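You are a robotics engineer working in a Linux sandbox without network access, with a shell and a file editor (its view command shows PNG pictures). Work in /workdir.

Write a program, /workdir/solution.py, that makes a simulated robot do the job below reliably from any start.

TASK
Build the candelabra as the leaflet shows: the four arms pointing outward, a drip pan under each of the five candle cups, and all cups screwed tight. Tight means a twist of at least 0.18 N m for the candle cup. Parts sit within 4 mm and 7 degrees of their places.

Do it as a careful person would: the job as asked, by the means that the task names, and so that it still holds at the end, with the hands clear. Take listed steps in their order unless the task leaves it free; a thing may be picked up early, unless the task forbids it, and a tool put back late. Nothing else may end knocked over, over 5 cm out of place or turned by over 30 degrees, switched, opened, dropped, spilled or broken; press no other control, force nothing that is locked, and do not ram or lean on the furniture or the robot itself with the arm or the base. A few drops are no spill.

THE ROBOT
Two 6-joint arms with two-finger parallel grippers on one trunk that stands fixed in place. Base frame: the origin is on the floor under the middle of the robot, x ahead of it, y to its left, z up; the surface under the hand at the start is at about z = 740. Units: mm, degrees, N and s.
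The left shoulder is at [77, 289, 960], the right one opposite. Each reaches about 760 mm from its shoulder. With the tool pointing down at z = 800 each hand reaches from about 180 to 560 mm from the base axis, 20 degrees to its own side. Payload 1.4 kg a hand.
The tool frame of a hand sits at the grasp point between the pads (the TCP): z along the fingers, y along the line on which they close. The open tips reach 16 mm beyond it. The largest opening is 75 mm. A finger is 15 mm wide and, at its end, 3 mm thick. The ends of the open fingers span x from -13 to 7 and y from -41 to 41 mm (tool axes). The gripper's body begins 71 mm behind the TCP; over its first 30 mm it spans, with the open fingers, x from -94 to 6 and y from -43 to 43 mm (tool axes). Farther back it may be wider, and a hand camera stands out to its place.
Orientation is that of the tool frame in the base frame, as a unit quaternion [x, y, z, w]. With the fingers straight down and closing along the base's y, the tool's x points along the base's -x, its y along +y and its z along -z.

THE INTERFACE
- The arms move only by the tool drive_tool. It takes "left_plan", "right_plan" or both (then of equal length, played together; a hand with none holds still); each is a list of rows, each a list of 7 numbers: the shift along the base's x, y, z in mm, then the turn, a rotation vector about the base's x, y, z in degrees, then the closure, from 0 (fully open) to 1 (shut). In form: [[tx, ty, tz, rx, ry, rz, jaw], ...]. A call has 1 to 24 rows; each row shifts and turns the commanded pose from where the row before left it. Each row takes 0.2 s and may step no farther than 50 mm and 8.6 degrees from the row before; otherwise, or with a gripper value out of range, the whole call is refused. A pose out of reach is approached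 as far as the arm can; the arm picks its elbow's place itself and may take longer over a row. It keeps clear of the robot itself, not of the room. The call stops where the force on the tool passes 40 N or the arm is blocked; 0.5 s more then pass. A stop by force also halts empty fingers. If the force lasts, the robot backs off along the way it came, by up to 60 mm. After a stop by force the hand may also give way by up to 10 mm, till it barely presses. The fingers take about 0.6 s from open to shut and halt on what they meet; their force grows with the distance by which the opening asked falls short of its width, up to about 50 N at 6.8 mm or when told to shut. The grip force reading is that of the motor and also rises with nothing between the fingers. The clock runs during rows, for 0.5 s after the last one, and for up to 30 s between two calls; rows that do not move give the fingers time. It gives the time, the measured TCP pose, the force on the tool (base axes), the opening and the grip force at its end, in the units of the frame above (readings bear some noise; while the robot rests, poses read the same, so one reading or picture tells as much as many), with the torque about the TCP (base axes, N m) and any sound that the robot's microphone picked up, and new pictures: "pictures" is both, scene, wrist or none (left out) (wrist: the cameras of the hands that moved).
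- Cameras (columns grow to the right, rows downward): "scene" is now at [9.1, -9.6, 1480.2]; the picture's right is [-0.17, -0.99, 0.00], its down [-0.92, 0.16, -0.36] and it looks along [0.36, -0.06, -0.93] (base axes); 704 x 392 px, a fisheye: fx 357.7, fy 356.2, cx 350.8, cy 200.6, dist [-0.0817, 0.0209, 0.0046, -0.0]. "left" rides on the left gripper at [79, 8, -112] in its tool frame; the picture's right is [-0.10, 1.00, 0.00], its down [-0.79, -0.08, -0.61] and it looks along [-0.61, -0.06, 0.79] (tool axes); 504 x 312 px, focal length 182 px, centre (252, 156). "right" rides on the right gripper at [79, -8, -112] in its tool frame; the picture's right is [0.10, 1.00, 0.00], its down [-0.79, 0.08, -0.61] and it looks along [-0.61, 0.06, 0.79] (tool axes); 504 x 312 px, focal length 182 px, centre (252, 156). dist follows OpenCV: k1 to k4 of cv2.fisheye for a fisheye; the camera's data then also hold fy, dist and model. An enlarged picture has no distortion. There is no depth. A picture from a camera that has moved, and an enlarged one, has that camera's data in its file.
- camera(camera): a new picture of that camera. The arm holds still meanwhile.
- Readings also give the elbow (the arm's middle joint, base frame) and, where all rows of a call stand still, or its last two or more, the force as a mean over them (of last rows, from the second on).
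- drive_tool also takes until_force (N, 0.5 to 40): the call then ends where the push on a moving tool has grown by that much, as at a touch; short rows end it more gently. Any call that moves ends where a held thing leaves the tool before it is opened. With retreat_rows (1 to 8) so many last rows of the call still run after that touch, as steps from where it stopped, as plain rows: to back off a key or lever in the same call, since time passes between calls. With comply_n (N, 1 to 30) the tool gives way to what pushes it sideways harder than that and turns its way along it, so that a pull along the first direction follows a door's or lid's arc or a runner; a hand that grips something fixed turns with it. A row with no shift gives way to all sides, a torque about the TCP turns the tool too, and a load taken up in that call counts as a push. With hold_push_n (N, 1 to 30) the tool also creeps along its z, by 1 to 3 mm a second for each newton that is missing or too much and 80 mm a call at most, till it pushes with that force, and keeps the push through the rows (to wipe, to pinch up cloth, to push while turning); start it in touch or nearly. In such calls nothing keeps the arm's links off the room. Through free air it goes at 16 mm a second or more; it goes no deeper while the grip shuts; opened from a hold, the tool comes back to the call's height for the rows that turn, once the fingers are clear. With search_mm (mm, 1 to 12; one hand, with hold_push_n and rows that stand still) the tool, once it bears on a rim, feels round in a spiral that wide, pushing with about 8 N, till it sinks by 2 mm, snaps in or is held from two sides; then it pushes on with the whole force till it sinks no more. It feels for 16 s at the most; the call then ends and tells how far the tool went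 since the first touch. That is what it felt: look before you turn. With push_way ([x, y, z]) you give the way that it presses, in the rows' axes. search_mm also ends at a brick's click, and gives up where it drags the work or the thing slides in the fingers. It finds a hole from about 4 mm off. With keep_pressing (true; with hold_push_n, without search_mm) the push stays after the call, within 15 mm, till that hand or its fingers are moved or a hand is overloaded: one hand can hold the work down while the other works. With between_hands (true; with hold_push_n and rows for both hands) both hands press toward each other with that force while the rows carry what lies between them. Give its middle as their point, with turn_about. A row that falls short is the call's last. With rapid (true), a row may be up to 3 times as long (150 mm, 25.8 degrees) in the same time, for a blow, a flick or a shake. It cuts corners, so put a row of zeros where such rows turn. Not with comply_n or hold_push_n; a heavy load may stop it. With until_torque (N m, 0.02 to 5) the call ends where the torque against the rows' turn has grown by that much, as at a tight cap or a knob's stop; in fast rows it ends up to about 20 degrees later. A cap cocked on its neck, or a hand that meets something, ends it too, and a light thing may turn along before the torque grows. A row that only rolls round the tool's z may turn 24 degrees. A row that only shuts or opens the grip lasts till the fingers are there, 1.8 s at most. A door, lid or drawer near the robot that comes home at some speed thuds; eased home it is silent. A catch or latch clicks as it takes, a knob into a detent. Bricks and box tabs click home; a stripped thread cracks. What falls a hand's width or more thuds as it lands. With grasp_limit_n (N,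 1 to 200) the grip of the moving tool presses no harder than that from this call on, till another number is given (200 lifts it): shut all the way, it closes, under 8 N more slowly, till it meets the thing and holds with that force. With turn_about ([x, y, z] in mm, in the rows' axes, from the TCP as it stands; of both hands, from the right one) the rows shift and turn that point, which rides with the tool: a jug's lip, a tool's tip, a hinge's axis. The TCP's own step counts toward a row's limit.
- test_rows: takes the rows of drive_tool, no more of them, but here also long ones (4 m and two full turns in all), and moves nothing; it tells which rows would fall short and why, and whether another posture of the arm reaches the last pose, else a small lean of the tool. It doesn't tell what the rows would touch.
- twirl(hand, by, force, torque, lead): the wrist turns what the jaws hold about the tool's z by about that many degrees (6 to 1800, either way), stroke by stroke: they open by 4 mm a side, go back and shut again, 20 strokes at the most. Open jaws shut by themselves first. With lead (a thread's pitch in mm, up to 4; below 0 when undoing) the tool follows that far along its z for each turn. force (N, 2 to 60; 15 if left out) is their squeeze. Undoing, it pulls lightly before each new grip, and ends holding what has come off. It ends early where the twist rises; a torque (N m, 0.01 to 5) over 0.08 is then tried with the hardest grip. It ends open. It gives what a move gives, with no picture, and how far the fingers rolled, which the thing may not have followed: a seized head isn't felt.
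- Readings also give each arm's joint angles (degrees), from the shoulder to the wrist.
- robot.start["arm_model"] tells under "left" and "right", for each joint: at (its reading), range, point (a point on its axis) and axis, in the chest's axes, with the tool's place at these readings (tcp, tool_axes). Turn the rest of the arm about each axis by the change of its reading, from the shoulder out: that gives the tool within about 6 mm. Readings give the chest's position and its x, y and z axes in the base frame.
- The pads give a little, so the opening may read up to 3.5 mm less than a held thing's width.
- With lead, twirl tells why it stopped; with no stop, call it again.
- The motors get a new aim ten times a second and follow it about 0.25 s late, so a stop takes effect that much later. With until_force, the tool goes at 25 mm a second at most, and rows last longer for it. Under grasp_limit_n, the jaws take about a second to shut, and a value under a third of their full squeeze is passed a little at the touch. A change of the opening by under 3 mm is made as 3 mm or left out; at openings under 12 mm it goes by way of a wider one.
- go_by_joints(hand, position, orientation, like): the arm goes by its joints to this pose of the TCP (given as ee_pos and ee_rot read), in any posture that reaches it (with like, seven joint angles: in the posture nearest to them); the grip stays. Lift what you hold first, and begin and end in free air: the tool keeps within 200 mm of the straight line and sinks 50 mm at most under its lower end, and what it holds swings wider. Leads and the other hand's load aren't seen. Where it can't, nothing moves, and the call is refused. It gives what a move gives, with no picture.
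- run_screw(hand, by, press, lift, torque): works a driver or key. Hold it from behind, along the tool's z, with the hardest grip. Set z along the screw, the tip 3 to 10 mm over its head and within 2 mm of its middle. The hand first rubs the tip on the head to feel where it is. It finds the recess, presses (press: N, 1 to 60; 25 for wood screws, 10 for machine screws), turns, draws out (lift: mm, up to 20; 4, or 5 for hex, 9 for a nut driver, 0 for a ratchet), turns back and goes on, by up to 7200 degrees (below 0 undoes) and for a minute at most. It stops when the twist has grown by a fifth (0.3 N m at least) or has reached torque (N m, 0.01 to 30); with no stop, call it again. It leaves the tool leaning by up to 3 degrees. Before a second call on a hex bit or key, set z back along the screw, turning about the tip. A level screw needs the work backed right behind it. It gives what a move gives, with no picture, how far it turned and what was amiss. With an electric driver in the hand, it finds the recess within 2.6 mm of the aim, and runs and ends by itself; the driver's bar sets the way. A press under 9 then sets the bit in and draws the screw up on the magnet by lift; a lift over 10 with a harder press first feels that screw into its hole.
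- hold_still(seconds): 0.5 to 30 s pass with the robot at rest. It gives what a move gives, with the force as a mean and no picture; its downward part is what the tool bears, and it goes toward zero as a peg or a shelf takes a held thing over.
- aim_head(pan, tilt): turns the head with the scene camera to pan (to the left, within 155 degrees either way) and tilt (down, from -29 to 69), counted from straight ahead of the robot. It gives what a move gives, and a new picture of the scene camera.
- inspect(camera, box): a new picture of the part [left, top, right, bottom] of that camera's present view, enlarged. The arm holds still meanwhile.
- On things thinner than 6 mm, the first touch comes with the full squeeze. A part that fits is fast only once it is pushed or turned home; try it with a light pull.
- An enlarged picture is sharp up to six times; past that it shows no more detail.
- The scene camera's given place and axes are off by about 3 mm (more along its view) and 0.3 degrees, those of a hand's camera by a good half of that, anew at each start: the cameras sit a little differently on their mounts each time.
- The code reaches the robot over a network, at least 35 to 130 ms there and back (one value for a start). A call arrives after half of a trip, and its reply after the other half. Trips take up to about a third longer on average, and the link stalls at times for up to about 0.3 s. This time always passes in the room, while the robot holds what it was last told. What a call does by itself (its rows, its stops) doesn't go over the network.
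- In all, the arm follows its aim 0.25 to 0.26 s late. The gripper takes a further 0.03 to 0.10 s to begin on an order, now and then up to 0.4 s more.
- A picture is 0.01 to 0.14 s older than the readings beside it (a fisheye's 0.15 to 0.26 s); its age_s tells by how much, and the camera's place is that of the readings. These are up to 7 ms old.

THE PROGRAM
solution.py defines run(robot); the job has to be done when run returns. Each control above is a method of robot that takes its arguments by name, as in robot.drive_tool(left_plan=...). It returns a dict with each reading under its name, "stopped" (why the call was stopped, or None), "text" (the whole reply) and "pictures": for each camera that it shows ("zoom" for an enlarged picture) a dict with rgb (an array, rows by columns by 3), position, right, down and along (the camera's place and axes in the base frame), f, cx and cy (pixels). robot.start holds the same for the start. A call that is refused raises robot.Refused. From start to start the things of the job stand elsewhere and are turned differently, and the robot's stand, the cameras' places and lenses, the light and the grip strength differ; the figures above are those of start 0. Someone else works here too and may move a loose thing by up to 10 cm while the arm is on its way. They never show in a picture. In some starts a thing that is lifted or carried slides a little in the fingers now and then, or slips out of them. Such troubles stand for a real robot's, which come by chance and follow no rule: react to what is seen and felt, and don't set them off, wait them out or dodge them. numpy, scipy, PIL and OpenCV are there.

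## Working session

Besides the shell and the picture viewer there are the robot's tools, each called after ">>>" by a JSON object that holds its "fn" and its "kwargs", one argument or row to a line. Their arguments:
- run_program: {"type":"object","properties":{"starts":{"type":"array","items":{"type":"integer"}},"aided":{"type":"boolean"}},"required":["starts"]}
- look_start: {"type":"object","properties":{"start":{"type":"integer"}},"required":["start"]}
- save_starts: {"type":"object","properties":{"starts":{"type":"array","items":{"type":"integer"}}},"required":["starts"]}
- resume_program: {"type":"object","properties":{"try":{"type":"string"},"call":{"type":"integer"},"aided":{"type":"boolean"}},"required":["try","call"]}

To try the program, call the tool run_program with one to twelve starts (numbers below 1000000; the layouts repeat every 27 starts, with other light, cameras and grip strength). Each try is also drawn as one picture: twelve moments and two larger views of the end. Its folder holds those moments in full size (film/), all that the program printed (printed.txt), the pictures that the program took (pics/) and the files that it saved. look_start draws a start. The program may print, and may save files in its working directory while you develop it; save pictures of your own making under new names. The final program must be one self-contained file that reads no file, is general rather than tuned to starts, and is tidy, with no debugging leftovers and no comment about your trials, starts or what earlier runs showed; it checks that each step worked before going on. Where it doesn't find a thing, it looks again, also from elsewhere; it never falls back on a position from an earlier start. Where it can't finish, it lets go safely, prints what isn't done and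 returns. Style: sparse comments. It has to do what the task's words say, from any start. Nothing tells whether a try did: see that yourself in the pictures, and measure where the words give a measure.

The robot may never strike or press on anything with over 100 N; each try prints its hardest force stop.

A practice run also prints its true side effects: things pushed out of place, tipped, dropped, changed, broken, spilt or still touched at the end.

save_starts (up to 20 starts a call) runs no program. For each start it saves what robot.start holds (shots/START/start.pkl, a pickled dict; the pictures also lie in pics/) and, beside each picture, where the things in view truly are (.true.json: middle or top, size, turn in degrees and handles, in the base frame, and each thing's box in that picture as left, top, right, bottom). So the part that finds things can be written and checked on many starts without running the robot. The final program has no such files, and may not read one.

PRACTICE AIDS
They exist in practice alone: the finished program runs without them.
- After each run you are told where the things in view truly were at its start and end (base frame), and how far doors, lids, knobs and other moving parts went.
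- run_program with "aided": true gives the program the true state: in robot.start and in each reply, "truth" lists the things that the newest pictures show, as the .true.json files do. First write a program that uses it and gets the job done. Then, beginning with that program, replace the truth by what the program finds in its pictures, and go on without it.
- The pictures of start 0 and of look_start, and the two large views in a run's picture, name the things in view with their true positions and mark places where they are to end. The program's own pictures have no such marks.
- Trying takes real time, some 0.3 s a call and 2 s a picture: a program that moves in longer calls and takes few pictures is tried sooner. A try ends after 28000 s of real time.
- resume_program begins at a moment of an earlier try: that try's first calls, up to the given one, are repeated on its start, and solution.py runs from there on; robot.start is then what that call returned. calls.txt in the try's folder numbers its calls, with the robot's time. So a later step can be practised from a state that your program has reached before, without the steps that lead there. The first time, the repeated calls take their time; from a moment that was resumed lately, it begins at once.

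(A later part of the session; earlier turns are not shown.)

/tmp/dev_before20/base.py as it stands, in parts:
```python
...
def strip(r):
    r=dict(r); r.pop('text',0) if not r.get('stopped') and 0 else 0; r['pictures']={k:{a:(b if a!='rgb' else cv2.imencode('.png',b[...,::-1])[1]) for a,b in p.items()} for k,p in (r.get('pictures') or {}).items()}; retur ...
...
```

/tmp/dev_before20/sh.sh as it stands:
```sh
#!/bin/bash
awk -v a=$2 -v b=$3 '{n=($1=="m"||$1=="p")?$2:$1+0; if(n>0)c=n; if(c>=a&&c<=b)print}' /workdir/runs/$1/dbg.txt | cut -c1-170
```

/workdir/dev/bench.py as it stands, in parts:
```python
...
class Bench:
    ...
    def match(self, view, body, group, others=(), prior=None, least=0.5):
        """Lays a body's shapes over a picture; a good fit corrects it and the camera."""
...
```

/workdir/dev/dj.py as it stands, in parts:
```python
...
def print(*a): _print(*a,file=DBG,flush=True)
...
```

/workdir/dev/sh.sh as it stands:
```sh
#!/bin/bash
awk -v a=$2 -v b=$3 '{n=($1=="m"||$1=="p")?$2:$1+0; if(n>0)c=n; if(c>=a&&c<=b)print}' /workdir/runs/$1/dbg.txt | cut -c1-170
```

View /tmp/a.png

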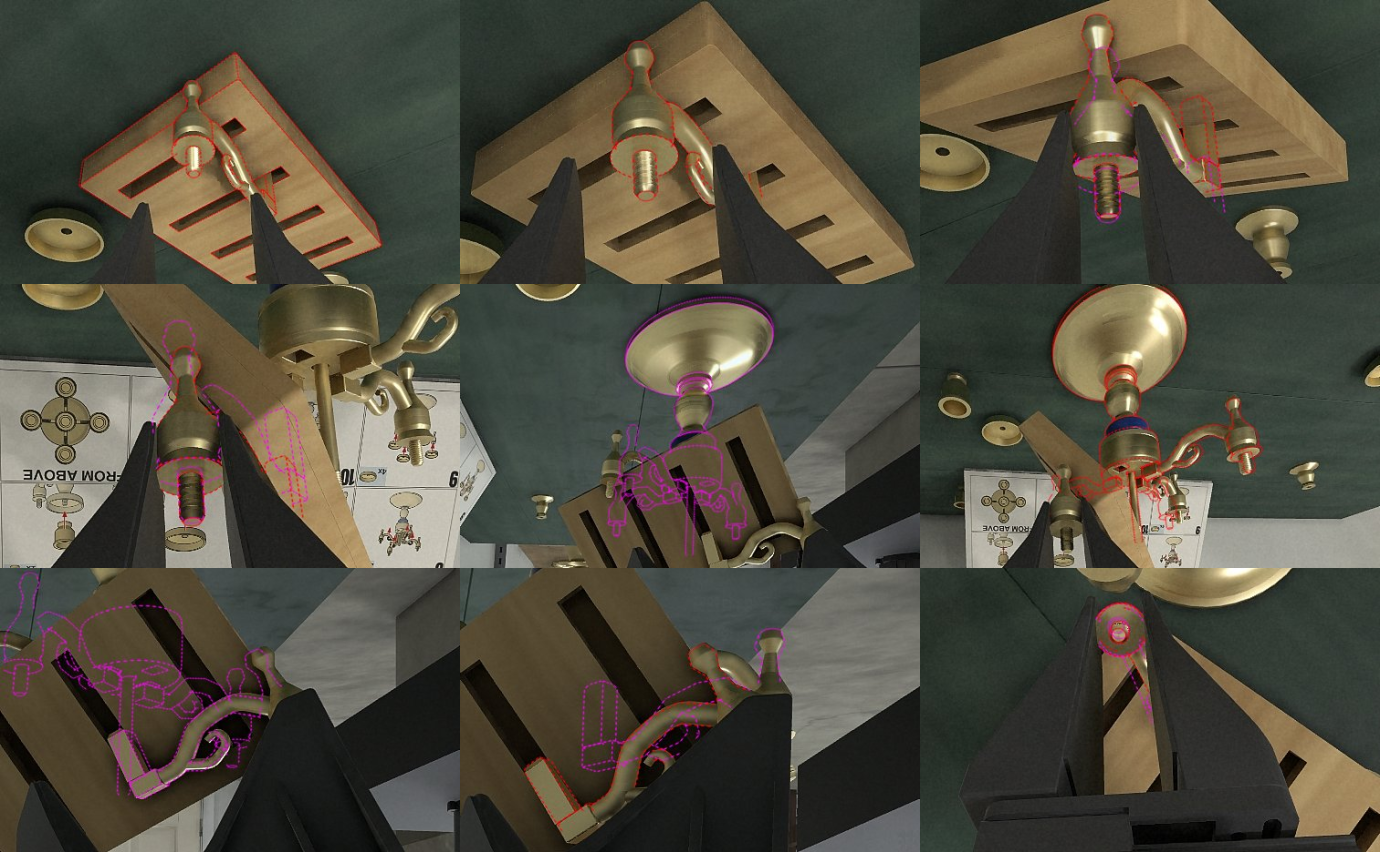

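```bash
cd /workdir/dev; cat > /tmp/g1.py <<'E'
import glob,re,os
for d in sorted(glob.glob('/workdir/runs/0[12][0-9]_*')):
    fn=d+'/dbg.txt'
    if not os.path.exists(fn) or os.path.basename(d)<'018': continue
    L=open(fn).read().split('\n')
    for i,l in enumerate(L):
        if 'TAKE arm' in l:
            blk=[]
            for m in L[i+1:i+40]:
                if re.match(r'\d+ t\d+ (INSERT|PUT|TAKE|TROUBLE)',m): break
                blk.append(m)
            z=float(re.findall(r'[-\d.]+',l.split('[')[1].split(']')[0])[2])
            ms=[m for m in blk if re.match(r'\s+m \d+ \w+ arm',m)]
            dz=[float(re.findall(r'[-\d.]+',m.split('[')[1].split(']')[0])[2]) for m in ms]
            if any('rack' in m for m in blk) and z+(dz[0] if dz else 0)>770.5 and ' 1.00 ' in l:
                w=[m for m in blk if 'width' in m]
                print(os.path.basename(d),l[:95],'|',w[0].split('width')[1][:12] if w else '', '|',ms[-1].split('arm')[1][:70] if ms else '',[m.strip() for m in blk if 'better' in m])
E
python3 /tmp/g1.py
```

```text
021_start12 367 t433 TAKE arm [330. 435. 772.] 1.00 left lean 15 head 32 cost 11.7 open 32 |  15.6 16 [-0 |  q0.73 n46 [-0.02 -0.01  0.02] [-0.01  0.    0.01]  ['better arm [10.04  8.42]']
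022_start15 307 t371 TAKE arm [513. 210. 772.] 1.00 left lean 20 head 60 cost 11.5 open 32 |  15.6 16 [ 0 |  q0.80 n106 [ 0.23 -0.47  0.25] [ 0.11 -1.23  0.65]  []
022_start18 295 t326 TAKE arm [388. 284. 775.] 1.00 left lean 35 head 32 cost 8.7 open 23 |  6.1 7.2 [ 0 |  q0.82 n66 [ 0.01 -0.14  0.55] [0.03 0.13 0.29]  []
022_start36 262 t308 TAKE arm [439. 343. 773.] 1.00 left lean 10 head -36 cost 9.2 open 23 |  6.1 7.2 [ 0 |  q0.80 n66 [-0.61  0.53 -0.94] [-0.08  0.01  0.1 ]  []
022_start38 29 t25 TAKE arm [494. -47. 766.] 1.00 right lean 20 head 30 cost 7.3 open 23 |  6.4 7.2 [-0 |  q0.82 n66 [-1.58 -0.21 -0.1 ] [-0.02 -0.36  0.3 ]  []
023_start27 256 t282 TAKE arm [296. 220. 766.] 1.00 right lean 30 head 90 cost 3.0 open 23 |  6.5 7.2 [-0 |  q0.85 n63 [0.43 1.02 1.73] [-0.1   1.48  0.28]  []
023_start30 343 t407 TAKE arm [330. 263. 774.] 1.00 left lean 10 head 90 cost 11.0 open 23 |  6.2 7.2 [ 1 |  q0.75 n63 [-0.12  0.05 -0.21] [0.34 0.01 0.  ]  []
023_start35 282 t313 TAKE arm [336. 268. 766.] 1.00 right lean 40 head 65 cost 7.6 open 23 |  6.5 7.2 [-1 |  q0.85 n59 [-0.33 -0.89 -0.24] [0.18 0.25 0.19]  []
023_start39 393 t485 TAKE arm [333. 437. 767.] 1.00 left lean 20 head 32 cost 11.8 open 32 |  15.6 16 [-0 |  q0.66 n62 [-0.02 -0.01  0.03] [ 0.01 -0.02  0.01]  ['better arm [24.21 21.82]']
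023_start42 302 t349 TAKE arm [516. 208. 772.] 1.00 left lean 20 head 59 cost 11.4 open 32 |  15.6 16 [ 0 |  q0.74 n98 [ 0.81 -0.01  0.81] [ 0.1  -1.27  1.08]  []
023_start45 51 t54 TAKE arm [418. 127. 766.] 1.00 left lean 20 head 21 cost 6.2 open 23 |  6.5 7.2 [-0 |  q0.79 n68 [ 0.03  0.25 -0.13] [-0.39  0.32 -0.05]  []
023_start45 346 t426 TAKE arm [389. 284. 774.] 1.00 left lean 30 head 32 cost 8.4 open 23 |  6.2 7.2 [-0 |  q0.82 n64 [ 0.37 -0.2   0.94] [ 0.28  0.06 -0.75]  []
026_start54 242 t264 TAKE arm [297. 217. 766.] 1.00 right lean 30 head 89 cost 5.5 open 23 |  6.5 7.2 [-1 |  q0.82 n63 [0.15 1.03 1.32] [0.1  0.33 0.02]  []
026_start63 237 t262 TAKE arm [437. 345. 777.] 1.00 left lean 15 head -37 cost 7.0 open 23 |  6.0 7.2 [-0 |  q0.81 n69 [ 0.33 -0.26  0.59] [ 0.54  0.79 -0.48]  []
026_start65 29 t24 TAKE arm [495. -47. 766.] 1.00 right lean 20 head 30 cost 7.4 open 23 |  6.5 7.2 [-2 |  q0.79 n69 [-0.3   0.55  0.86] [ 0.14 -0.2   1.11]  []
027_start57 386 t440 TAKE arm [331. 267. 767.] 1.00 left lean 20 head 61 cost 11.7 open 32 |  15.5 16 [-0 |  q0.76 n101 [-0.19 -0.74  0.39] [-0.   -0.92  0.21]  []
027_start66 431 t495 TAKE arm [330. 434. 767.] 1.00 left lean 20 head -28 cost 12.6 open 32 |  15.5 16 [0. |  q0.70 n78 [-0.01  0.    0.01] [-0.  0. -0.]  ['better arm [19.13 16.85]']
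027_start69 323 t378 TAKE arm [516. 209. 772.] 1.00 left lean 25 head 60 cost 11.6 open 32 |  15.8 16 [0. |  q0.75 n102 [ 0.57  0.05 -0.2 ] [-0.36 -1.35  0.32]  []
027_start72 339 t370 TAKE arm [389. 284. 774.] 1.00 left lean 20 head 1 cost 10.9 open 32 |  15.7 16 [1. |  q0.85 n71 [ 0.12 -0.39  1.05] [-0.67 -0.29 -0.6 ]  []
027_start90 261 t298 TAKE arm [438. 344. 773.] 1.00 left lean 10 head -36 cost 9.2 open 23 |  6.1 7.2 [ 1 |  q0.77 n63 [ 0.85 -0.39  1.31] [-1.52  0.86  0.44]  []
```

```bash
cd /workdir/dev; ./sh.sh 027_start83 125 195 | grep -v "m .* scene \(pan\|cup\|arm\)" | cut -c1-175; echo ......; ./sh.sh 027_start83 345 392 | grep -v "m .* scene \(pan\|cup\)" | cut -c1-175; grep "site" /workdir/runs/027_start83/dbg.txt | cut -c1-60
```

```text
     p 125 r 7 [377.3  -7.7 821. ] st [0.7 0.3 1.7] F [ 1.5  2.7 -1.6] T 0.01 w 46.0 el 89
     m 126 right pan q0.80 n138 [0.14 0.01 0.35] [-0.25 -0.18 -0.27] 
126 t149 PUT pan
     travel right [288. 157. 816.]
     p 127 r 10 [289.2 155.  817.5] st [-0.   1.4 -0.5] F [ 1.7  2.  -1. ] T 0.02 w 46.0 el 54
     m 128 right pan q0.85 n145 [-0.01 -0.1   0.1 ] [-0.05 -0.01 -0.68] 
     p 129 r 7 [286.6 157.  766.5] st [ 1.5  1.2 -0.2] F [0.7 1.6 0.4] T 0.0 w 46.0 el 60
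     p 130 r 1 [288.4 158.1 765.9] st [ 1.3 -0.   0.6] F [-1.  -3.2 -1.2] T 0.01 w 46.0 el 58
     p 131 r 1 [288.9 157.5 764.4] st [0.8 0.6 0.4] F [-1.6 -1.4 -0.4] T 0.0 w 46.0 el 58
     p 132 r 1 [288.3 157.8 762.5] st [1.1 0.5 0.6] F [ 1.  1. -1.] T -0.03 w 46.0 el 58
     p 133 r 1 [288.4 158.1 762. ] st [ 1.1  0.4 -0.6] F [1.1 1.6 2.6] T 0.03 w 46.0 el 58
     p 134 r 1 [288.2 158.2 761.2] st [ 1.3  0.2 -1.5] F [-1.  -2.4  3.2] T 0.05 w 46.0 el 57
     p 135 r 1 [288.5 158.1 761.7] st [ 1.   0.1 -0.9] F [0.1 0.6 2.6] T 0.0 w 46.0 el 58
     p 136 r 2 [288.6 157.8 760.9] st [ 0.9  0.4 -0.1] F [0.7 0.1 0.3] T -0.03 w 63.8 el 58
     p 137 r 4 [289.8 158.2 808.9] st [-0.3 -0.   1.8] F [ 0.9 -0.3 -1.1] T -0.01 w 63.8 el 53
     m 138 right pan q0.82 n134 [ 0.3  -0.37  1.84] [ 0.07  0.21 -0.81] 
138 t162 TAKE foot [478. 168. 830.] 1.00 left lean 40 head -10 cost 1.6 open 22
     travel left [449. 173. 917.]
     post right [ -45. -256.  245.]
     p 140 r 33 [ 315.2 -240.7  987.1] st [-0.5 -0.7 -0. ] F [ 1.4 -1.2  1.9] T -0.01 w 75.0 el 129
     p 141 l 20 [448.7 173.6 917.1] st [ 0.8 -0.4  0.6] F [ 1.7 -1.  -0.7] T 0.0 w 21.2 el 117
     m 142 left foot q0.84 n66 [-1.3   1.96 -1.83] [ 0.31  0.25 -0.31] 
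     p 143 l 5 [465.8 170.1 873.6] st [ 0.9 -0.7 -0.5] F [-2.4  0.3 -0.1] T 0.0 w 21.2 el 119
     m 144 left foot q0.86 n75 [ 0.38  2.03 -1.26] [-0.01  0.04 -0.76] 
     p 145 l 5 [472.7 169.4 854.6] st [ 0.8 -1.4 -0.6] F [-0.2  0.3  0.3] T 0.01 w 21.2 el 119
     p 146 l 2 [473.  169.  854.7] st [ 0.4 -1.  -0.7] F [-1.  -1.3  0.4] T 0.09 w 5.2 el 119
146 t179   width 5.2 5.6 [-1.  -1.3  0.4]
     p 148 l 30 [355.4  23.3 856.2] st [-0.1 -7.4 -2.6] F [-1.7  6.6  7.5] T -0.04 w 5.2 el 119
     p 149 l 1 [356.5  25.6 856.1] st [-0.7 -3.3 -1.5] F [2.6 1.7 1.9] T 0.01 w 5.2 el 120
     p 150 l 2 [355.3  25.  855.8] st [ 0.5 -2.7 -1.2] F [ 0.7 -0.6  0. ] T -0.01 w 30.2 el 120
     p 151 l 4 [355.8  24.6 905. ] st [-0.1 -2.3 -0.5] F [-0.3  0.1 -1. ] T 0.02 w 30.2 el 114
     m 152 left foot q0.87 n79 [1.47 2.27 1.18] [ 0.   -0.19 -0.91] 
152 t190 TAKE stem [275. 504. 763.] 1.00 left lean 45 head -10 cost 7.6 open 46
     travel left [242. 510. 825.]
     p 155 l 50 [242.4 510.  825.3] st [ 0.1 -1.5 -1. ] F [0.2 0.9 1.1] T 0.01 w 46.2 el 142
     m 156 left stem q0.86 n59 [-3.36 -0.2   0.58] [ 0.42  0.46 -1.4 ] 
     m 156 left arm q0.76 n76 [-1.38  0.25  0.32] [ 0.21  0.19 -0.43] 
     p 157 l 5 [260.1 505.4 782. ] st [ 0.2 -0.6 -2.2] F [-1.5 -0.2  1.6] T 0.0 w 46.2 el 146
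     m 158 left stem q0.81 n81 [-0.35  0.65 -0.06] [ 0.26  0.24 -1.25] 
     p 159 l 4 [267.  504.7 762.6] st [ 0.8 -0.5 -1.9] F [-0.5  0.3  1.1] T 0.01 w 46.2 el 146
     p 160 l 2 [266.7 505.  762.1] st [ 1.1 -0.8 -1.4] F [-0.5 -0.5  0.6] T 0.01 w 28.1 el 146
160 t209   width 28.1 30.4 [-0.5 -0.5  0.6]
     p 161 l 7 [239.4 508.4 821.3] st [2.5 0.6 1.5] F [ 0.2  0.7 -2.4] T -0.01 w 28.1 el 142
     m 162 left stem q0.77 n68 [-0.43  0.12  0.61] [ 0.33  0.17 -0.23] 
162 t211 INSERT stem [363.  26. 774.]
     travel left [357.  31. 972.]
     p 164 l 38 [355.5  35.1 971. ] st [ 3.6 -3.7  2.8] F [ 1.5 -0.7 -0.7] T 0.0 w 28.1 el 116 off [ -2.03   4.5  174.86]
     p 165 l 1 [357.1  31.3 972.2] st [ 3.8 -4.2  2.6] F [-1.1  1.7 -2.6] T 0.01 w 28.1 el 116 off [ -0.1    0.58 176.14]
     m 166 left stem q0.75 n67 [0.03 0.02 0.01] [ 0.1   0.05 -0.89] 
     m 167 right foot q0.12 n14 [-0.52 -3.14 -2.68] [-0.33  0.28 -0.41] BAD
     m 168 left foot q0.44 n24 [2.85 1.45 0.72] [-0.2   0.12 -0.07] BAD
168 t221   inserted [  0.57 176.15   0.36] [-1.1  1.7 -2.6]
168 t221 TROUBLE the foot was not in its place ['advance', 'mount', 'insert', 'insert', 'watch']
     p 169 l 2 [357.9  30.5 990.7] st [ 3.  -3.4  4.1] F [-0.6  1.1 -2.8] T -0.03 w 28.1 el 112
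169 t222 PUT stem
     travel left [443. 183. 817.]
     p 170 l 11 [440.7 181.9 819.8] st [ 5.4 -2.7  1.4] F [-0.1 -0.2  0.8] T 0.02 w 28.1 el 136
     p 171 l 1 [442.8 181.8 816.2] st [ 5.8 -1.9  2.3] F [ 1.1 -0.1 -0.6] T 0.01 w 28.1 el 136
     m 172 left stem q0.78 n70 [-0.33  0.16 -0.03] [ 0.   -0.04 -1.46] 
     p 173 l 7 [444.8 182.9 768.6] st [ 4.4 -2.3  1.8] F [-1.3  0.7 -0.7] T 0.03 w 28.1 el 137
     p 174 l 1 [442.8 182.5 767.8] st [ 4.9 -2.2  2. ] F [ 0.5  0.1 -2.3] T -0.04 w 28.1 el 138
     p 175 l 1 [443.  182.  765.5] st [ 4.7 -1.7  2.6] F [-0.8  0.2 -1.1] T 0.0 w 28.1 el 138
     p 176 l 1 [443.2 182.2 764.2] st [ 4.4 -1.6  2.2] F [ 0.4 -1.  -1.1] T 0.04 w 28.1 el 138
     p 177 l 1 [442.6 182.6 762.8] st [ 4.7 -1.8  1.9] F [-0.1  0.4  0.6] T 0.0 w 28.1 el 138
     p 178 l 1 [442.9 182.5 760.8] st [ 4.5 -1.8  2.2] F [-0.7  0.1 -0.9] T 0.0 w 28.1 el 138
     p 179 l 1 [444.1 181.9 760.6] st [ 3.3 -1.2  0.7] F [-0.1  0.6  0.3] T 0.02 w 28.1 el 138
     p 180 l 1 [445.7 181.9 760.7] st [ 0.9 -0.8 -1.1] F [-1.2  0.6  0.8] T -0.01 w 28.1 el 138
     p 181 l 1 [447.3 181.1 760.6] st [ 3.2 -1.4  1.2] F [-0.6  0.7 -0.7] T 0.03 w 28.1 el 137
     p 182 l 2 [449.1 180.8 761.4] st [ 1.4 -1.1  0.4] F [-0.4  0.4  0.3] T 0.02 w 46.2 el 137
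     p 183 l 4 [448.3 181.6 811.5] st [ 2.2 -1.9  0.3] F [ 0.6  0.3 -1.7] T 0.03 w 46.2 el 136
     m 184 left stem q0.85 n73 [ 0.51  1.08 -1.03] [ 0.02  0.18 -0.65] 
     post left [-123.  326.  410.]
     p 185 l 23 [ 241.7  350.1 1149. ] st [0.6 0.1 0.7] F [ 0.2 -1.1  0.9] T 0.01 w 75.0 el 95
     post right [-123. -378.  410.]
     p 186 r 12 [ 239.2 -353.  1151.3] st [ 0.2  0.3 -1.3] F [-0.9 -0.8  1.1] T 0.02 w 75.0 el 95
     m 195 scene bead q0.96 n31 [-0.02 -0.    0.11] [ 0.04 -0.08 -0.1 ] 
     m 195 scene rack q0.95 n236 [ 0.21  0.25 -0.44] [-0.13  0.27  0.1 ] 
     m 195 scene hub q0.85 n50 [0.01 0.13 0.02] [ 0.18 -0.1  -0.09] 
     m 195 scene foot q0.09 n12 [-0.3   0.21 -0.06] [-0.15  0.05 -0.37] BAD
     m 195 scene stem q0.79 n34 [ 0.37  0.17 -0.13] [ 0.1   0.03 -0.79] 
     m 195 scene neck q0.73 n36 [ 0.11  0.14 -0.19] [0.02 0.06 0.36] 
     m 195 scene foot q0.78 n103 [ 0.04 -0.18 -0.03] [ 0.12  0.02 -1.11] 
195 t247 stock [('bead', 436, 480, 749, 1.0), ('rack', 352, 359, 749, 1.0), ('cup', 269, -100, 757, 1.0), ('cup', 331, -139, 757, 1.0), ('cup', 349, 273, 757, 1.0), ('hub
195 t247 TAKE stem [454. 179. 762.] 1.00 right lean 45 head 39 cost 6.0 open 46
     travel right [429. 158. 825.]
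     post left [ 89. 244. 245.]
......
     p 345 r 2 [379.7 -34.7 859.6] st [ 0.8 -0.1  0.1] F [-0.6 -0.7 -0.2] T 0.0 w 23.3 el 110
     p 346 r 4 [381.2 -33.8 912.9] st [-0.7 -1.   1.2] F [-0.3 -1.4 -1.1] T 0.02 w 23.3 el 103
     m 347 right arm q0.72 n66 [-1.08 -1.27 -1.43] [ 2.44 -2.54  0.1 ] 
     m 347 right hub q0.84 n46 [0.26 0.24 0.26] [ 1.3  -1.41  0.55] 
     m 347 right foot q0.83 n55 [-0.02 -0.17  0.16] [-0.21  0.07  0.06] 
     m 348 left arm q0.82 n74 [-0.28 -0.12  0.37] [ 0.38 -0.24 -0.27] 
     m 348 left hub q0.79 n48 [ 0.67 -0.97  0.11] [ 0.77 -0.97  0.19] 
     m 348 left foot q0.92 n24 [ 0.25  0.08 -0.19] [-0.05  0.   -0.01] 
348 t426   measure [0.59 0.12 2.89] [0.31 0.5  0.13] sd [0.38 0.43 0.34] F [-0.3 -1.4 -1.1] w 23.3
348 t426 TAKE arm [373. 195. 766.] 1.00 left lean 15 head -99 cost 4.6 open 23
     travel left [376. 215. 826.]
     post right [ -45. -256.  245.]
     p 349 r 15 [ 317.9 -230.3  986.5] st [-1.1 -0.3 -0.3] F [ 1.5 -0.5  0.9] T -0.01 w 75.0 el 130
     p 350 l 15 [375.8 216.5 825.2] st [ 1.2 -1.4  0.2] F [-0.3  0.4  1.3] T 0.0 w 23.5 el 116
     m 351 left arm q0.81 n67 [-1.29 -0.05 -0.15] [-0.4   0.61 -0.2 ] 
     p 352 l 5 [375.8 208.4 782.8] st [ 0.5 -1.5 -0.7] F [-0.1  0.3  0.5] T -0.01 w 23.5 el 119
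     m 353 left arm q0.76 n89 [-0.15 -1.61 -0.51] [-0.16  0.33 -0.19] 
     p 354 l 4 [375.2 205.5 763.3] st [ 0.1 -1.5 -0.2] F [-0.4  0.3  0.9] T -0.01 w 23.5 el 120
     p 355 l 2 [375.3 205.6 762.9] st [-0.  -1.6  0.2] F [0.1 0.9 1. ] T 0.06 w 6.3 el 120
355 t442   width 6.3 7.2 [0.1 0.9 1. ]
     p 356 l 7 [376.  216.  823.6] st [ 0.9 -2.7  1.6] F [ 0.   0.8 -1.2] T 0.0 w 6.3 el 115
     m 357 left arm q0.76 n63 [-0.15 -0.97 -0.02] [ 0.34  0.36 -0.47] 
357 t444 INSERT arm [421. -12. 839.]
     travel left [436. -28. 931.]
     p 360 l 37 [441.  -23.8 934. ] st [-4.1 -7.1 -1.5] F [ 1.8 -0.1  3.7] T -0.01 w 7.1 el 34 off [ 4.83  4.02 72.23]
     p 362 l 1 [438.3 -26.9 933.1] st [-6.  -8.1 -3.9] F [-0.8  2.8  5.4] T -0.07 w 7.1 el 35 off [ 1.78  0.38 71.25]
     m 363 left arm q0.33 n26 [-1.39  0.33  0.84] [-0.41  0.59 -1.79] BAD
     better arm None
     m 363 left arm q0.33 n26 [-1.39  0.33  0.84] [-0.41  0.59 -1.79] BAD
     m 364 right arm q0.29 n31 [ 1.4  -7.82 -8.51] [-0.35 -1.21 -0.97] BAD
     better arm None
     m 364 right arm q0.29 n31 [ 1.4  -7.82 -8.51] [-0.35 -1.21 -0.97] BAD
     m 365 scene arm q0.46 n19 [-0.41 -1.51 -0.78] [-1.41  2.09  1.2 ] BAD
     better arm None
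     m 365 scene arm q0.46 n19 [-0.41 -1.51 -0.78] [-1.41  2.09  1.2 ] BAD
365 t459   inserted [ 2.47 71.23  0.75] [-0.8  2.8  5.4]
365 t459 TROUBLE the arm slipped ['advance', 'mount', 'insert', 'insert', 'check_hold']
     p 367 l 12 [432.7 -32.9 950.3] st [-0.4 -2.1 -1.1] F [ 0.   0.9 -1. ] T -0.01 w 7.1 el 16
367 t468 PUT arm
     travel left [438. 182. 818.]
     p 369 l 41 [437.3 180.8 816.8] st [ 0.8 -1.   0.1] F [-1.6  0.1  0.3] T -0.01 w 6.9 el 102
     m 370 left arm q0.28 n20 [0.62 0.36 1.53] [-3.78 -1.05  0.15] BAD
     better arm None
     m 370 left arm q0.28 n20 [0.62 0.36 1.53] [-3.78 -1.05  0.15] BAD
     m 371 right arm q0.29 n17 [  5.15  -7.19 -11.4 ] [-1.57  0.53 -2.64] BAD
     better arm None
     m 371 right arm q0.29 n17 [  5.15  -7.19 -11.4 ] [-1.57  0.53 -2.64] BAD
     m 372 scene arm q0.48 n17 [ 0.67 -1.16 -0.81] [ 0.68 -0.92  2.69] BAD
     better arm [ 9.03 18.23]
     m 372 scene arm q0.56 n20 [-0.09  0.21  0.15] [-0.15  0.16  0.49] 
   STOP 373 drive_tool stopped in row 6 (left hand): the force on the tool passed its limit at 46 N (the readings are from after the stop); the commanded pose is now the 
     p 373 l 6 [446.3 178.1 814.8] st [0. 0. 0.] F [-1.7  0.5  5.1] T 0.02 w 6.9 el 86
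   STOP 374 drive_tool stopped in row 3 (left hand): the force on the tool changed by as much as was asked; the commanded pose now lies on the row's line, as far along as
     p 374 l 10 [446.9 178.8 815.7] st [0. 0. 0.] F [0.  0.6 1.1] T -0.02 w 6.9 el 86
     p 375 l 1 [446.4 178.  815.4] st [ 0.1  0.4 -1.4] F [ 1.6 -1.5  6.1] T 0.0 w 6.9 el 86
     p 376 l 1 [446.2 177.9 815.2] st [ 0.2  0.5 -2.9] F [2.4 0.2 9. ] T 0.0 w 6.9 el 86
     p 377 l 1 [446.1 177.5 815.5] st [ 0.1  0.4 -1.3] F [ 1.8 -0.2  6. ] T -0.03 w 6.9 el 86
     p 378 l 2 [445.  178.  813.8] st [ 1.3 -0.1  0.4] F [0.  0.7 1.2] T -0.03 w 22.9 el 86
     p 379 l 4 [445.  177.7 861.2] st [1.3 0.2 3. ] F [ 1.9  0.2 -0.7] T 0.01 w 22.9 el 81
     m 380 left arm q0.22 n25 [-8.38 17.58 -0.89] [ 0.51  0.89 -2.45] BAD
380 t487 TROUBLE in recover the arm did not stay where it was put ['recover', 'empty', 'put_down', 'put_down', 'stand']
     post left [-123.  326.  410.]
     p 381 l 18 [ 240.6  352.7 1151.7] st [ 0.7 -0.5  1.3] F [0.5 0.2 1.2] T -0.05 w 74.8 el 94
     post right [-123. -378.  410.]
     p 382 r 12 [ 239.6 -351.5 1148.9] st [-0.9 -0.6  0.8] F [ 0.7  0.1 -0.3] T 0.02 w 75.0 el 95
     m 391 scene foot+ q0.66 n172 [-0.81 -0.25  0.66] [ 0.15 -0.38  0.07] 
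     m 391 scene rack q0.95 n237 [ 0.12  0.11 -0.27] [-0.16  0.23  0.04] 
     m 391 scene foot q0.71 n68 [0.17 0.13 0.12] [0.01 0.1  0.03] 
     m 391 scene arm q0.76 n64 [-0.09 -0.16  0.35] [ 0.13 -0.07 -0.02] 
     m 391 scene neck q0.74 n36 [ 0.08  0.08 -0.11] [0.02 0.06 0.27] 
     m 391 scene arm q0.74 n58 [-0.06 -0.16  0.22] [ 0.15 -0.   -0.05] 
     m 391 scene arm q0.19 n13 [-9.17  9.51 -0.05] [ 0.03  0.   -1.  ] BAD
     m 391 scene arm q0.76 n56 [ 0.06  0.03 -0.1 ] [-0.   -0.07 -0.02] 
391 t496 stock [('rack', 352, 359, 749, 1.0), ('cup', 269, -100, 757, 1.0), ('cup', 331, -139, 757, 1.0), ('cup', 349, 273, 757, 1.0), ('cup', 430, -115, 756, 1.0), ('cup
391 t496 TAKE arm [278. 450. 766.] 1.00 left lean 25 head -7 cost 5.6 open 23
     travel left [259. 452. 825.]
     post right [ -45. -256.  245.]
     p 392 r 12 [ 318.2 -230.7  985.8] st [-1.1 -0.  -0. ] F [-0.9  0.6  1. ] T 0.0 w 75.0 el 130
29 t23 site [360.  15. 740.] [array([-1.2, -0.2,  0.3,  0.6,
```

```bash
cd /workdir/dev; wc -l head.py kin.py shapes.py vision.py parts.py world.py hand.py finder.py plans.py bench.py job.py; cat mk.sh; cat head.py hand.py
```

```text
    12 head.py
   121 kin.py
   101 shapes.py
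   174 vision.py
    44 parts.py
   143 world.py
   264 hand.py
   181 finder.py
   157 plans.py
   401 bench.py
   573 job.py
  2171 total
#!/bin/bash
cd /workdir/dev; cat head.py kin.py shapes.py > ../solution.py; printf '\n\n' >> ../solution.py; cat vision.py parts.py world.py hand.py finder.py plans.py bench.py job.py "$@" >> ../solution.py; python3 -m py_compile ../solution.py; rm -rf ../__pycache__
import itertools
from collections import namedtuple
from contextlib import contextmanager

import cv2
import numpy as np
from scipy import ndimage
from scipy.linalg import block_diag
from scipy.optimize import linear_sum_assignment
from scipy.spatial import ConvexHull, cKDTree
from scipy.spatial.transform import Rotation as Rot



OPEN = 75.0
# With less bend in its elbow than this, an arm sways for a while after a move.
SWAYING = 44.0


def hull_planes(corners, count=12):
    planes = np.unique(np.round(ConvexHull(corners).equations, 4), axis=0)
    return planes[np.arange(count) % len(planes)]


def hand_pieces():
    """Convex pieces of the hand in tool axes: their corners, and the finger that each rides on."""
    pieces = []
    for side in (1, -1):
        for pair in ((0, 1), (1, 3), (3, 4), (4, 7)):
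            pieces.append(([(x, side * y, z) for z, a, b, i, o in FINGER[list(pair)] for x in (a, b) for y in (i, o)], side))
    for x, y, z in [((-94, 6), 44, (-66, -92)), ((-94, -14), 31, (-92, -115)), ((-76, -13), 31, (-115, -200)),
                    ((-15, 79), 10, (-116, -136)), ((63, 95), 24, (-95, -130)), ((-100, 10), 50, (-200, -300))]:
        pieces.append((list(itertools.product(x, (-y, y), z)), 0))
    return np.array([p for p, _ in pieces], float), np.array([side for _, side in pieces])


CORNERS, RIDES = hand_pieces()
PLANES = np.array([hull_planes(c) for c in CORNERS])


def hand_planes(narrow, wide):
    """The pieces' faces, with the fingers swept between two openings."""
    planes = PLANES.copy()
    slide = planes[..., 1] * RIDES[:, None] / 2
    planes[..., 3] -= np.maximum(slide * narrow, slide * wide)
    return planes


def hand_gaps(points, narrow, wide):
    """Roughly how far points in tool axes are from the hand, with more allowed for away from the tips."""
    planes = hand_planes(narrow, wide)
    return (planes[..., :3] @ points.T + planes[..., 3:]).max(1).min(0) + 0.03 * np.minimum(points[:, 2], 0)


def hand_gap(at, points, narrow, wide, most=8):
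    points = apply(inv(at), points)
    near = (np.abs(points - [-2, 0, -142]) < np.array([104, max(56, wide / 2 + 28), 160]) + most).all(1)
    return hand_gaps(points[near], narrow, wide).min(initial=most)


def hand_shell():
    """Points round the open hand, where the other one must not come."""
    grid = np.mgrid[-160:160:18, -126:127:18, -300:70:18].reshape(3, -1).T
    return grid[np.abs(hand_gaps(grid, 0, OPEN) - 22) < 14]


SHELL = hand_shell()


def hand_corners(at, width):
    return apply(at, (CORNERS + RIDES[:, None, None] * [0, width / 2, 0]).reshape(-1, 3))


def crossed(planes, points, eye, margin):
    """Which rays from the points to the eye pass through one of the convex pieces."""
    a = planes[..., :3] @ points.T + planes[..., 3:] - margin
    b = (planes[..., :3] @ eye + planes[..., 3] - margin)[..., None]
    t = a / np.where(a == b, 1e-9, a - b)
    enter = np.where(a > 0, np.where(b > 0, 2, t), 0).max(1)
    leave = np.where((a <= 0) & (b > 0), t, 1).min(1)
    return (enter < leave).any(0)


def row_between(a, b):
    return np.r_[b[:3, 3] - a[:3, 3], np.degrees(rotvec(b[:3, :3] @ a[:3, :3].T))]


def gap_between(a, b):
    return np.linalg.norm(row_between(a, b).reshape(2, 3), axis=1)


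def moved(t, shift):
    t = t.copy()
    t[..., :3, 3] += shift
    return t


def raised(t, dz):
    return moved(t, dz * UP)


class Hand(Body):
    """An arm whose true pose is its reading plus joint offsets, sag and a passing rest."""

    REST = spread(1.2, 0.35)
    JITTER = spread(0.3, 0.12)

    def __init__(self, robot, belief, side):
        self.robot, self.side, self.sign = robot, side, 1 if side == "left" else -1
        self.chain = Chain(robot.start["arm_model"][side], np.array(robot.start["chest position"]))
        self.error, self.strain, self.opening = np.zeros(21), np.zeros(3), OPEN
        self.held, self.grasped, self.pinch, self.found = None, 0, None, None
        self.belief, self.parent, self.middle = belief, None, np.zeros(3)
        self.goal, self.spurned = np.eye(4), []
        self.slot = belief.add(self, block_diag(np.eye(6) * 1.8 ** 2, np.eye(6), np.eye(3) * 9, self.REST))
        self.rest = slice(self.slot.stop - 6, self.slot.stop)
        self.take(robot.start)
        self.tare()
        self.home = pose(tool_rot(18 * self.sign, 45), [240, 352 * self.sign, TABLE + 410])
        mount = inv(self.read) @ camera_pose(robot.start["pictures"][side])
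        self.camera = Camera(robot, belief, side, self, mount, spread([1.9, 1.2, 2.1], 0.2))

    def take(self, reply):
        side = self.side
        self.read = pose(Rot.from_quat(reply[side + "_ee_rot"]).as_matrix(), reply[side + "_ee_pos"])
        self.q = np.array(reply[side + "_joint angles"])[JOINTS]
        self.width = reply[side + "_gripper_width"]
        self.force, self.torque = np.array(reply[side + "_ft_force"]), np.array(reply[side + "_torque"])
        self.basis = self.error_basis(self.q)
        self.correct(0)

    @property
    def gripping(self):
        """Whether what the fingers took is still between them."""
        return self.width > self.grasped / 2

    def error_basis(self, q):
        t, points, axes = self.chain.forward(q)
        jac = np.radians(np.vstack([np.cross(axes, t[:3, 3] - points).T, axes.T]))
        load = np.cross(axes, apply(t, np.array([-35, 0, -110])) - points)[:, 2] / 300
        return np.hstack([jac, jac * load, np.eye(6)[:, :3], np.eye(6)])

    def correct(self, x):
        self.error = self.error + x
        self.local = shifted(self.basis @ self.error, self.read[:3, 3]) @ self.read
        self.offsets = self.error[:6]

    def twist(self, pivot):
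        h = np.zeros((6, len(self.belief.cov)))
        h[:, self.slot] = lever(np.eye(3), self.local[:3, 3], pivot) @ self.basis
        return h

    def reading_for(self, goal):
        q, x = self.joints_for(goal), self.basis @ self.error
        for _ in range(4):
            x = x if np.isnan(q).any() else self.error_basis(q) @ self.error
            reading = pose(rot(-x[3:]) @ goal[:3, :3], goal[:3, 3] - x[:3])
            q = self.chain.solve(reading)
        return reading

    def joints_for(self, goals):
        """Nearly the joint readings that put the hand at the goals."""
        return self.chain.solve(goals) - self.offsets

    def reaches(self, goal):
        return self.chain.room(self.chain.solve(self.reading_for(goal))) > -4

    def gap(self, at, points, narrow=0, wide=OPEN, most=8):
        """How far the hand at a pose, with its wrist, would be from the points."""
        wrist = np.linalg.norm(points - self.chain.motor(at), axis=1).min(initial=np.inf) - 44
        return min(wrist, hand_gap(at, points, narrow, wide, most))

    def bulk(self, at):
        """Points round the hand at a pose and round its arm."""
        joints = self.chain.limb(self.joints_for(at))
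        line = np.linspace(joints[:2], joints[1:], 8).reshape(-1, 1, 3)
        return np.vstack([apply(at, SHELL), *(line + 75 * np.vstack([np.eye(3), -np.eye(3)]))])

    def lifted(self, t, height, inward=0, aside=np.zeros(3)):
        """Joints for the way from a pose aside and up to a height, drawn in toward the shoulder as far as it takes."""
        way, toward = [], (self.chain.point[0] - t[:3, 3]) * [1, 1, 0]
        for z in [t[2, 3] + 5] * bool(aside.any()) + list(np.arange(height, t[2, 3] + 5, -45)[::-1]):
            shares = inward * (z == height) + np.arange(0, 0.4, 0.03)
            q = self.joints_for(np.array([moved(t, aside + share * toward + (z - t[2, 3]) * UP) for share in shares]))
            q = q[self.chain.room(q) > 3]
            way += [*q[q[:, 2] > SWAYING + 3], *q][:1]
        return way

    def covers(self, points, eye, own):
        back = inv(self.pose)
        planes = hand_planes(self.width, self.width)
        return crossed(planes[:9] if own else planes, apply(back, points), apply(back, eye), 0.6 if own else 3)

    def note(self, reply):
        before = self.read
        self.take(reply)
        mm, deg = gap_between(before, self.read)
        keep = np.exp(-(mm / 200) ** 2 - (deg / 45) ** 2)
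        self.correct(np.r_[np.zeros(15), self.error[15:] * (keep - 1)])
        self.belief.fade(self.rest, keep, (1 - keep ** 2) * self.REST + min(1, mm / 10 + deg / 2) * self.JITTER)
        return reply

    def play(self, rows, **options):
        """Plays rows, each with an opening if it has seven numbers; tells whether they were cut short."""
        for i in range(0, len(rows), 24):
            plan, before = [], self.read[:3, 3]
            for row in rows[i:i + 24]:
                self.opening = row[6] if len(row) > 6 else self.opening
                plan.append([*map(float, row[:6]), float(np.clip(1 - self.opening / OPEN, 0, 1))])
            reply = self.note(self.robot.drive_tool(**{self.side + "_plan": plan}, **options))
            if reply["stopped"] or "out of reach" in reply["text"] or "leant on" in reply["text"]:
                self.strain = self.slack = np.zeros(3)
                return True
            if self.q[2] < SWAYING and i + 24 >= len(rows):
                self.note(self.robot.hold_still(seconds=1 + (SWAYING - self.q[2]) / 8))
            self.strain = self.strain + np.sum(plan, 0)[:3] + before - self.read[:3, 3]
        return False

    def follow(self, readings, mm, deg, opening=None, **options):
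        """Steps from the present reading through the given ones, so a steady sag is made up for."""
        rows, stops = [], np.array([self.read, *readings])
        elbow = np.nan_to_num(self.chain.solve(stops)[:, 2], nan=15)
        bends = np.abs(np.diff(np.minimum(elbow, SWAYING + 8)))
        for i, (a, b, bend, *most) in enumerate(zip(stops, readings, bends, mm + 0 * bends, deg + 0 * bends)):
            count = int(np.ceil(max(*gap_between(a, b) / most, bend / 1.5, 0.01)))
            rows += [np.r_[row_between(a, b) / count, opening if opening and i >= len(readings) // 3 else self.opening]] * count
        return self.play(rows, **options)

    def move(self, *goals, mm=12, deg=4, **options):
        return self.follow([self.reading_for(goal) for goal in goals], mm, deg, **options)

    def settle(self, goal, mm, deg=0.7, point=np.zeros(3)):
        """Corrects the pose till the point, in tool axes, is that near its place."""
        strain = self.strain
        for _ in range(4):
            near = np.linalg.norm((apply(goal, point) - apply(self.pose, point)) * [1, 1, 0.6]) < mm
            if near and gap_between(self.pose, goal)[1] < deg or np.linalg.norm(self.strain - strain) > 5:
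                break
            if self.move(goal, mm=8):
                break
        return gap_between(self.pose, goal)[0] < mm + 3

    def tare(self):
        self.slack, self.weight = self.strain, self.force[2]

    def bears(self, push):
        """Whether the load has come to rest on something since the tare."""
        lag = self.slack - self.strain
        return lag[2] > 4 + push or lag[2] > 1.5 and (self.force[2] - self.weight > push or np.linalg.norm(lag[:2]) > 3.5)

    def relax(self):
        """Takes back the part of the command that only pressed."""
        self.move(moved(self.pose, self.slack - self.strain - UP))

    def lower(self, goal, push=3.5, circles=()):
        """Goes down to the goal or till the load rests; there it may rub in circles of these radii to let it sink."""
        circles, halted = list(circles), np.inf
        while self.gripping and (left := self.pose[2, 3] - goal[2, 3]) > 0.7:
            if 14 < left < halted - 6:
                self.move(raised(goal, 7), mm=5, until_force=push + 6)
                self.slack, halted = self.strain, self.pose[2, 3] - goal[2, 3]
                continue
            # A push bends the arm aside, so each step steers back to the line.
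            back = 0.6 * row_between(self.pose, raised(goal, left))
            if not self.bears(push):
                rows = [back - min(1.7, left + 0.3) * np.eye(6)[2]]
            elif circles:
                path = circles.pop(0) * np.minimum(1, 2.5 * np.sin(np.linspace(0, np.pi, 17))) * np.exp(0.8j * np.arange(17))
                rows = [back, *([step.real, step.imag, -0.03, 0, 0, 0] for step in np.diff(path))]
            else:
                return self.relax()
            if self.play(rows):
                break

    def grip(self, opening, **options):
        return self.play([np.r_[np.zeros(6), opening]] * 2, **options)
```

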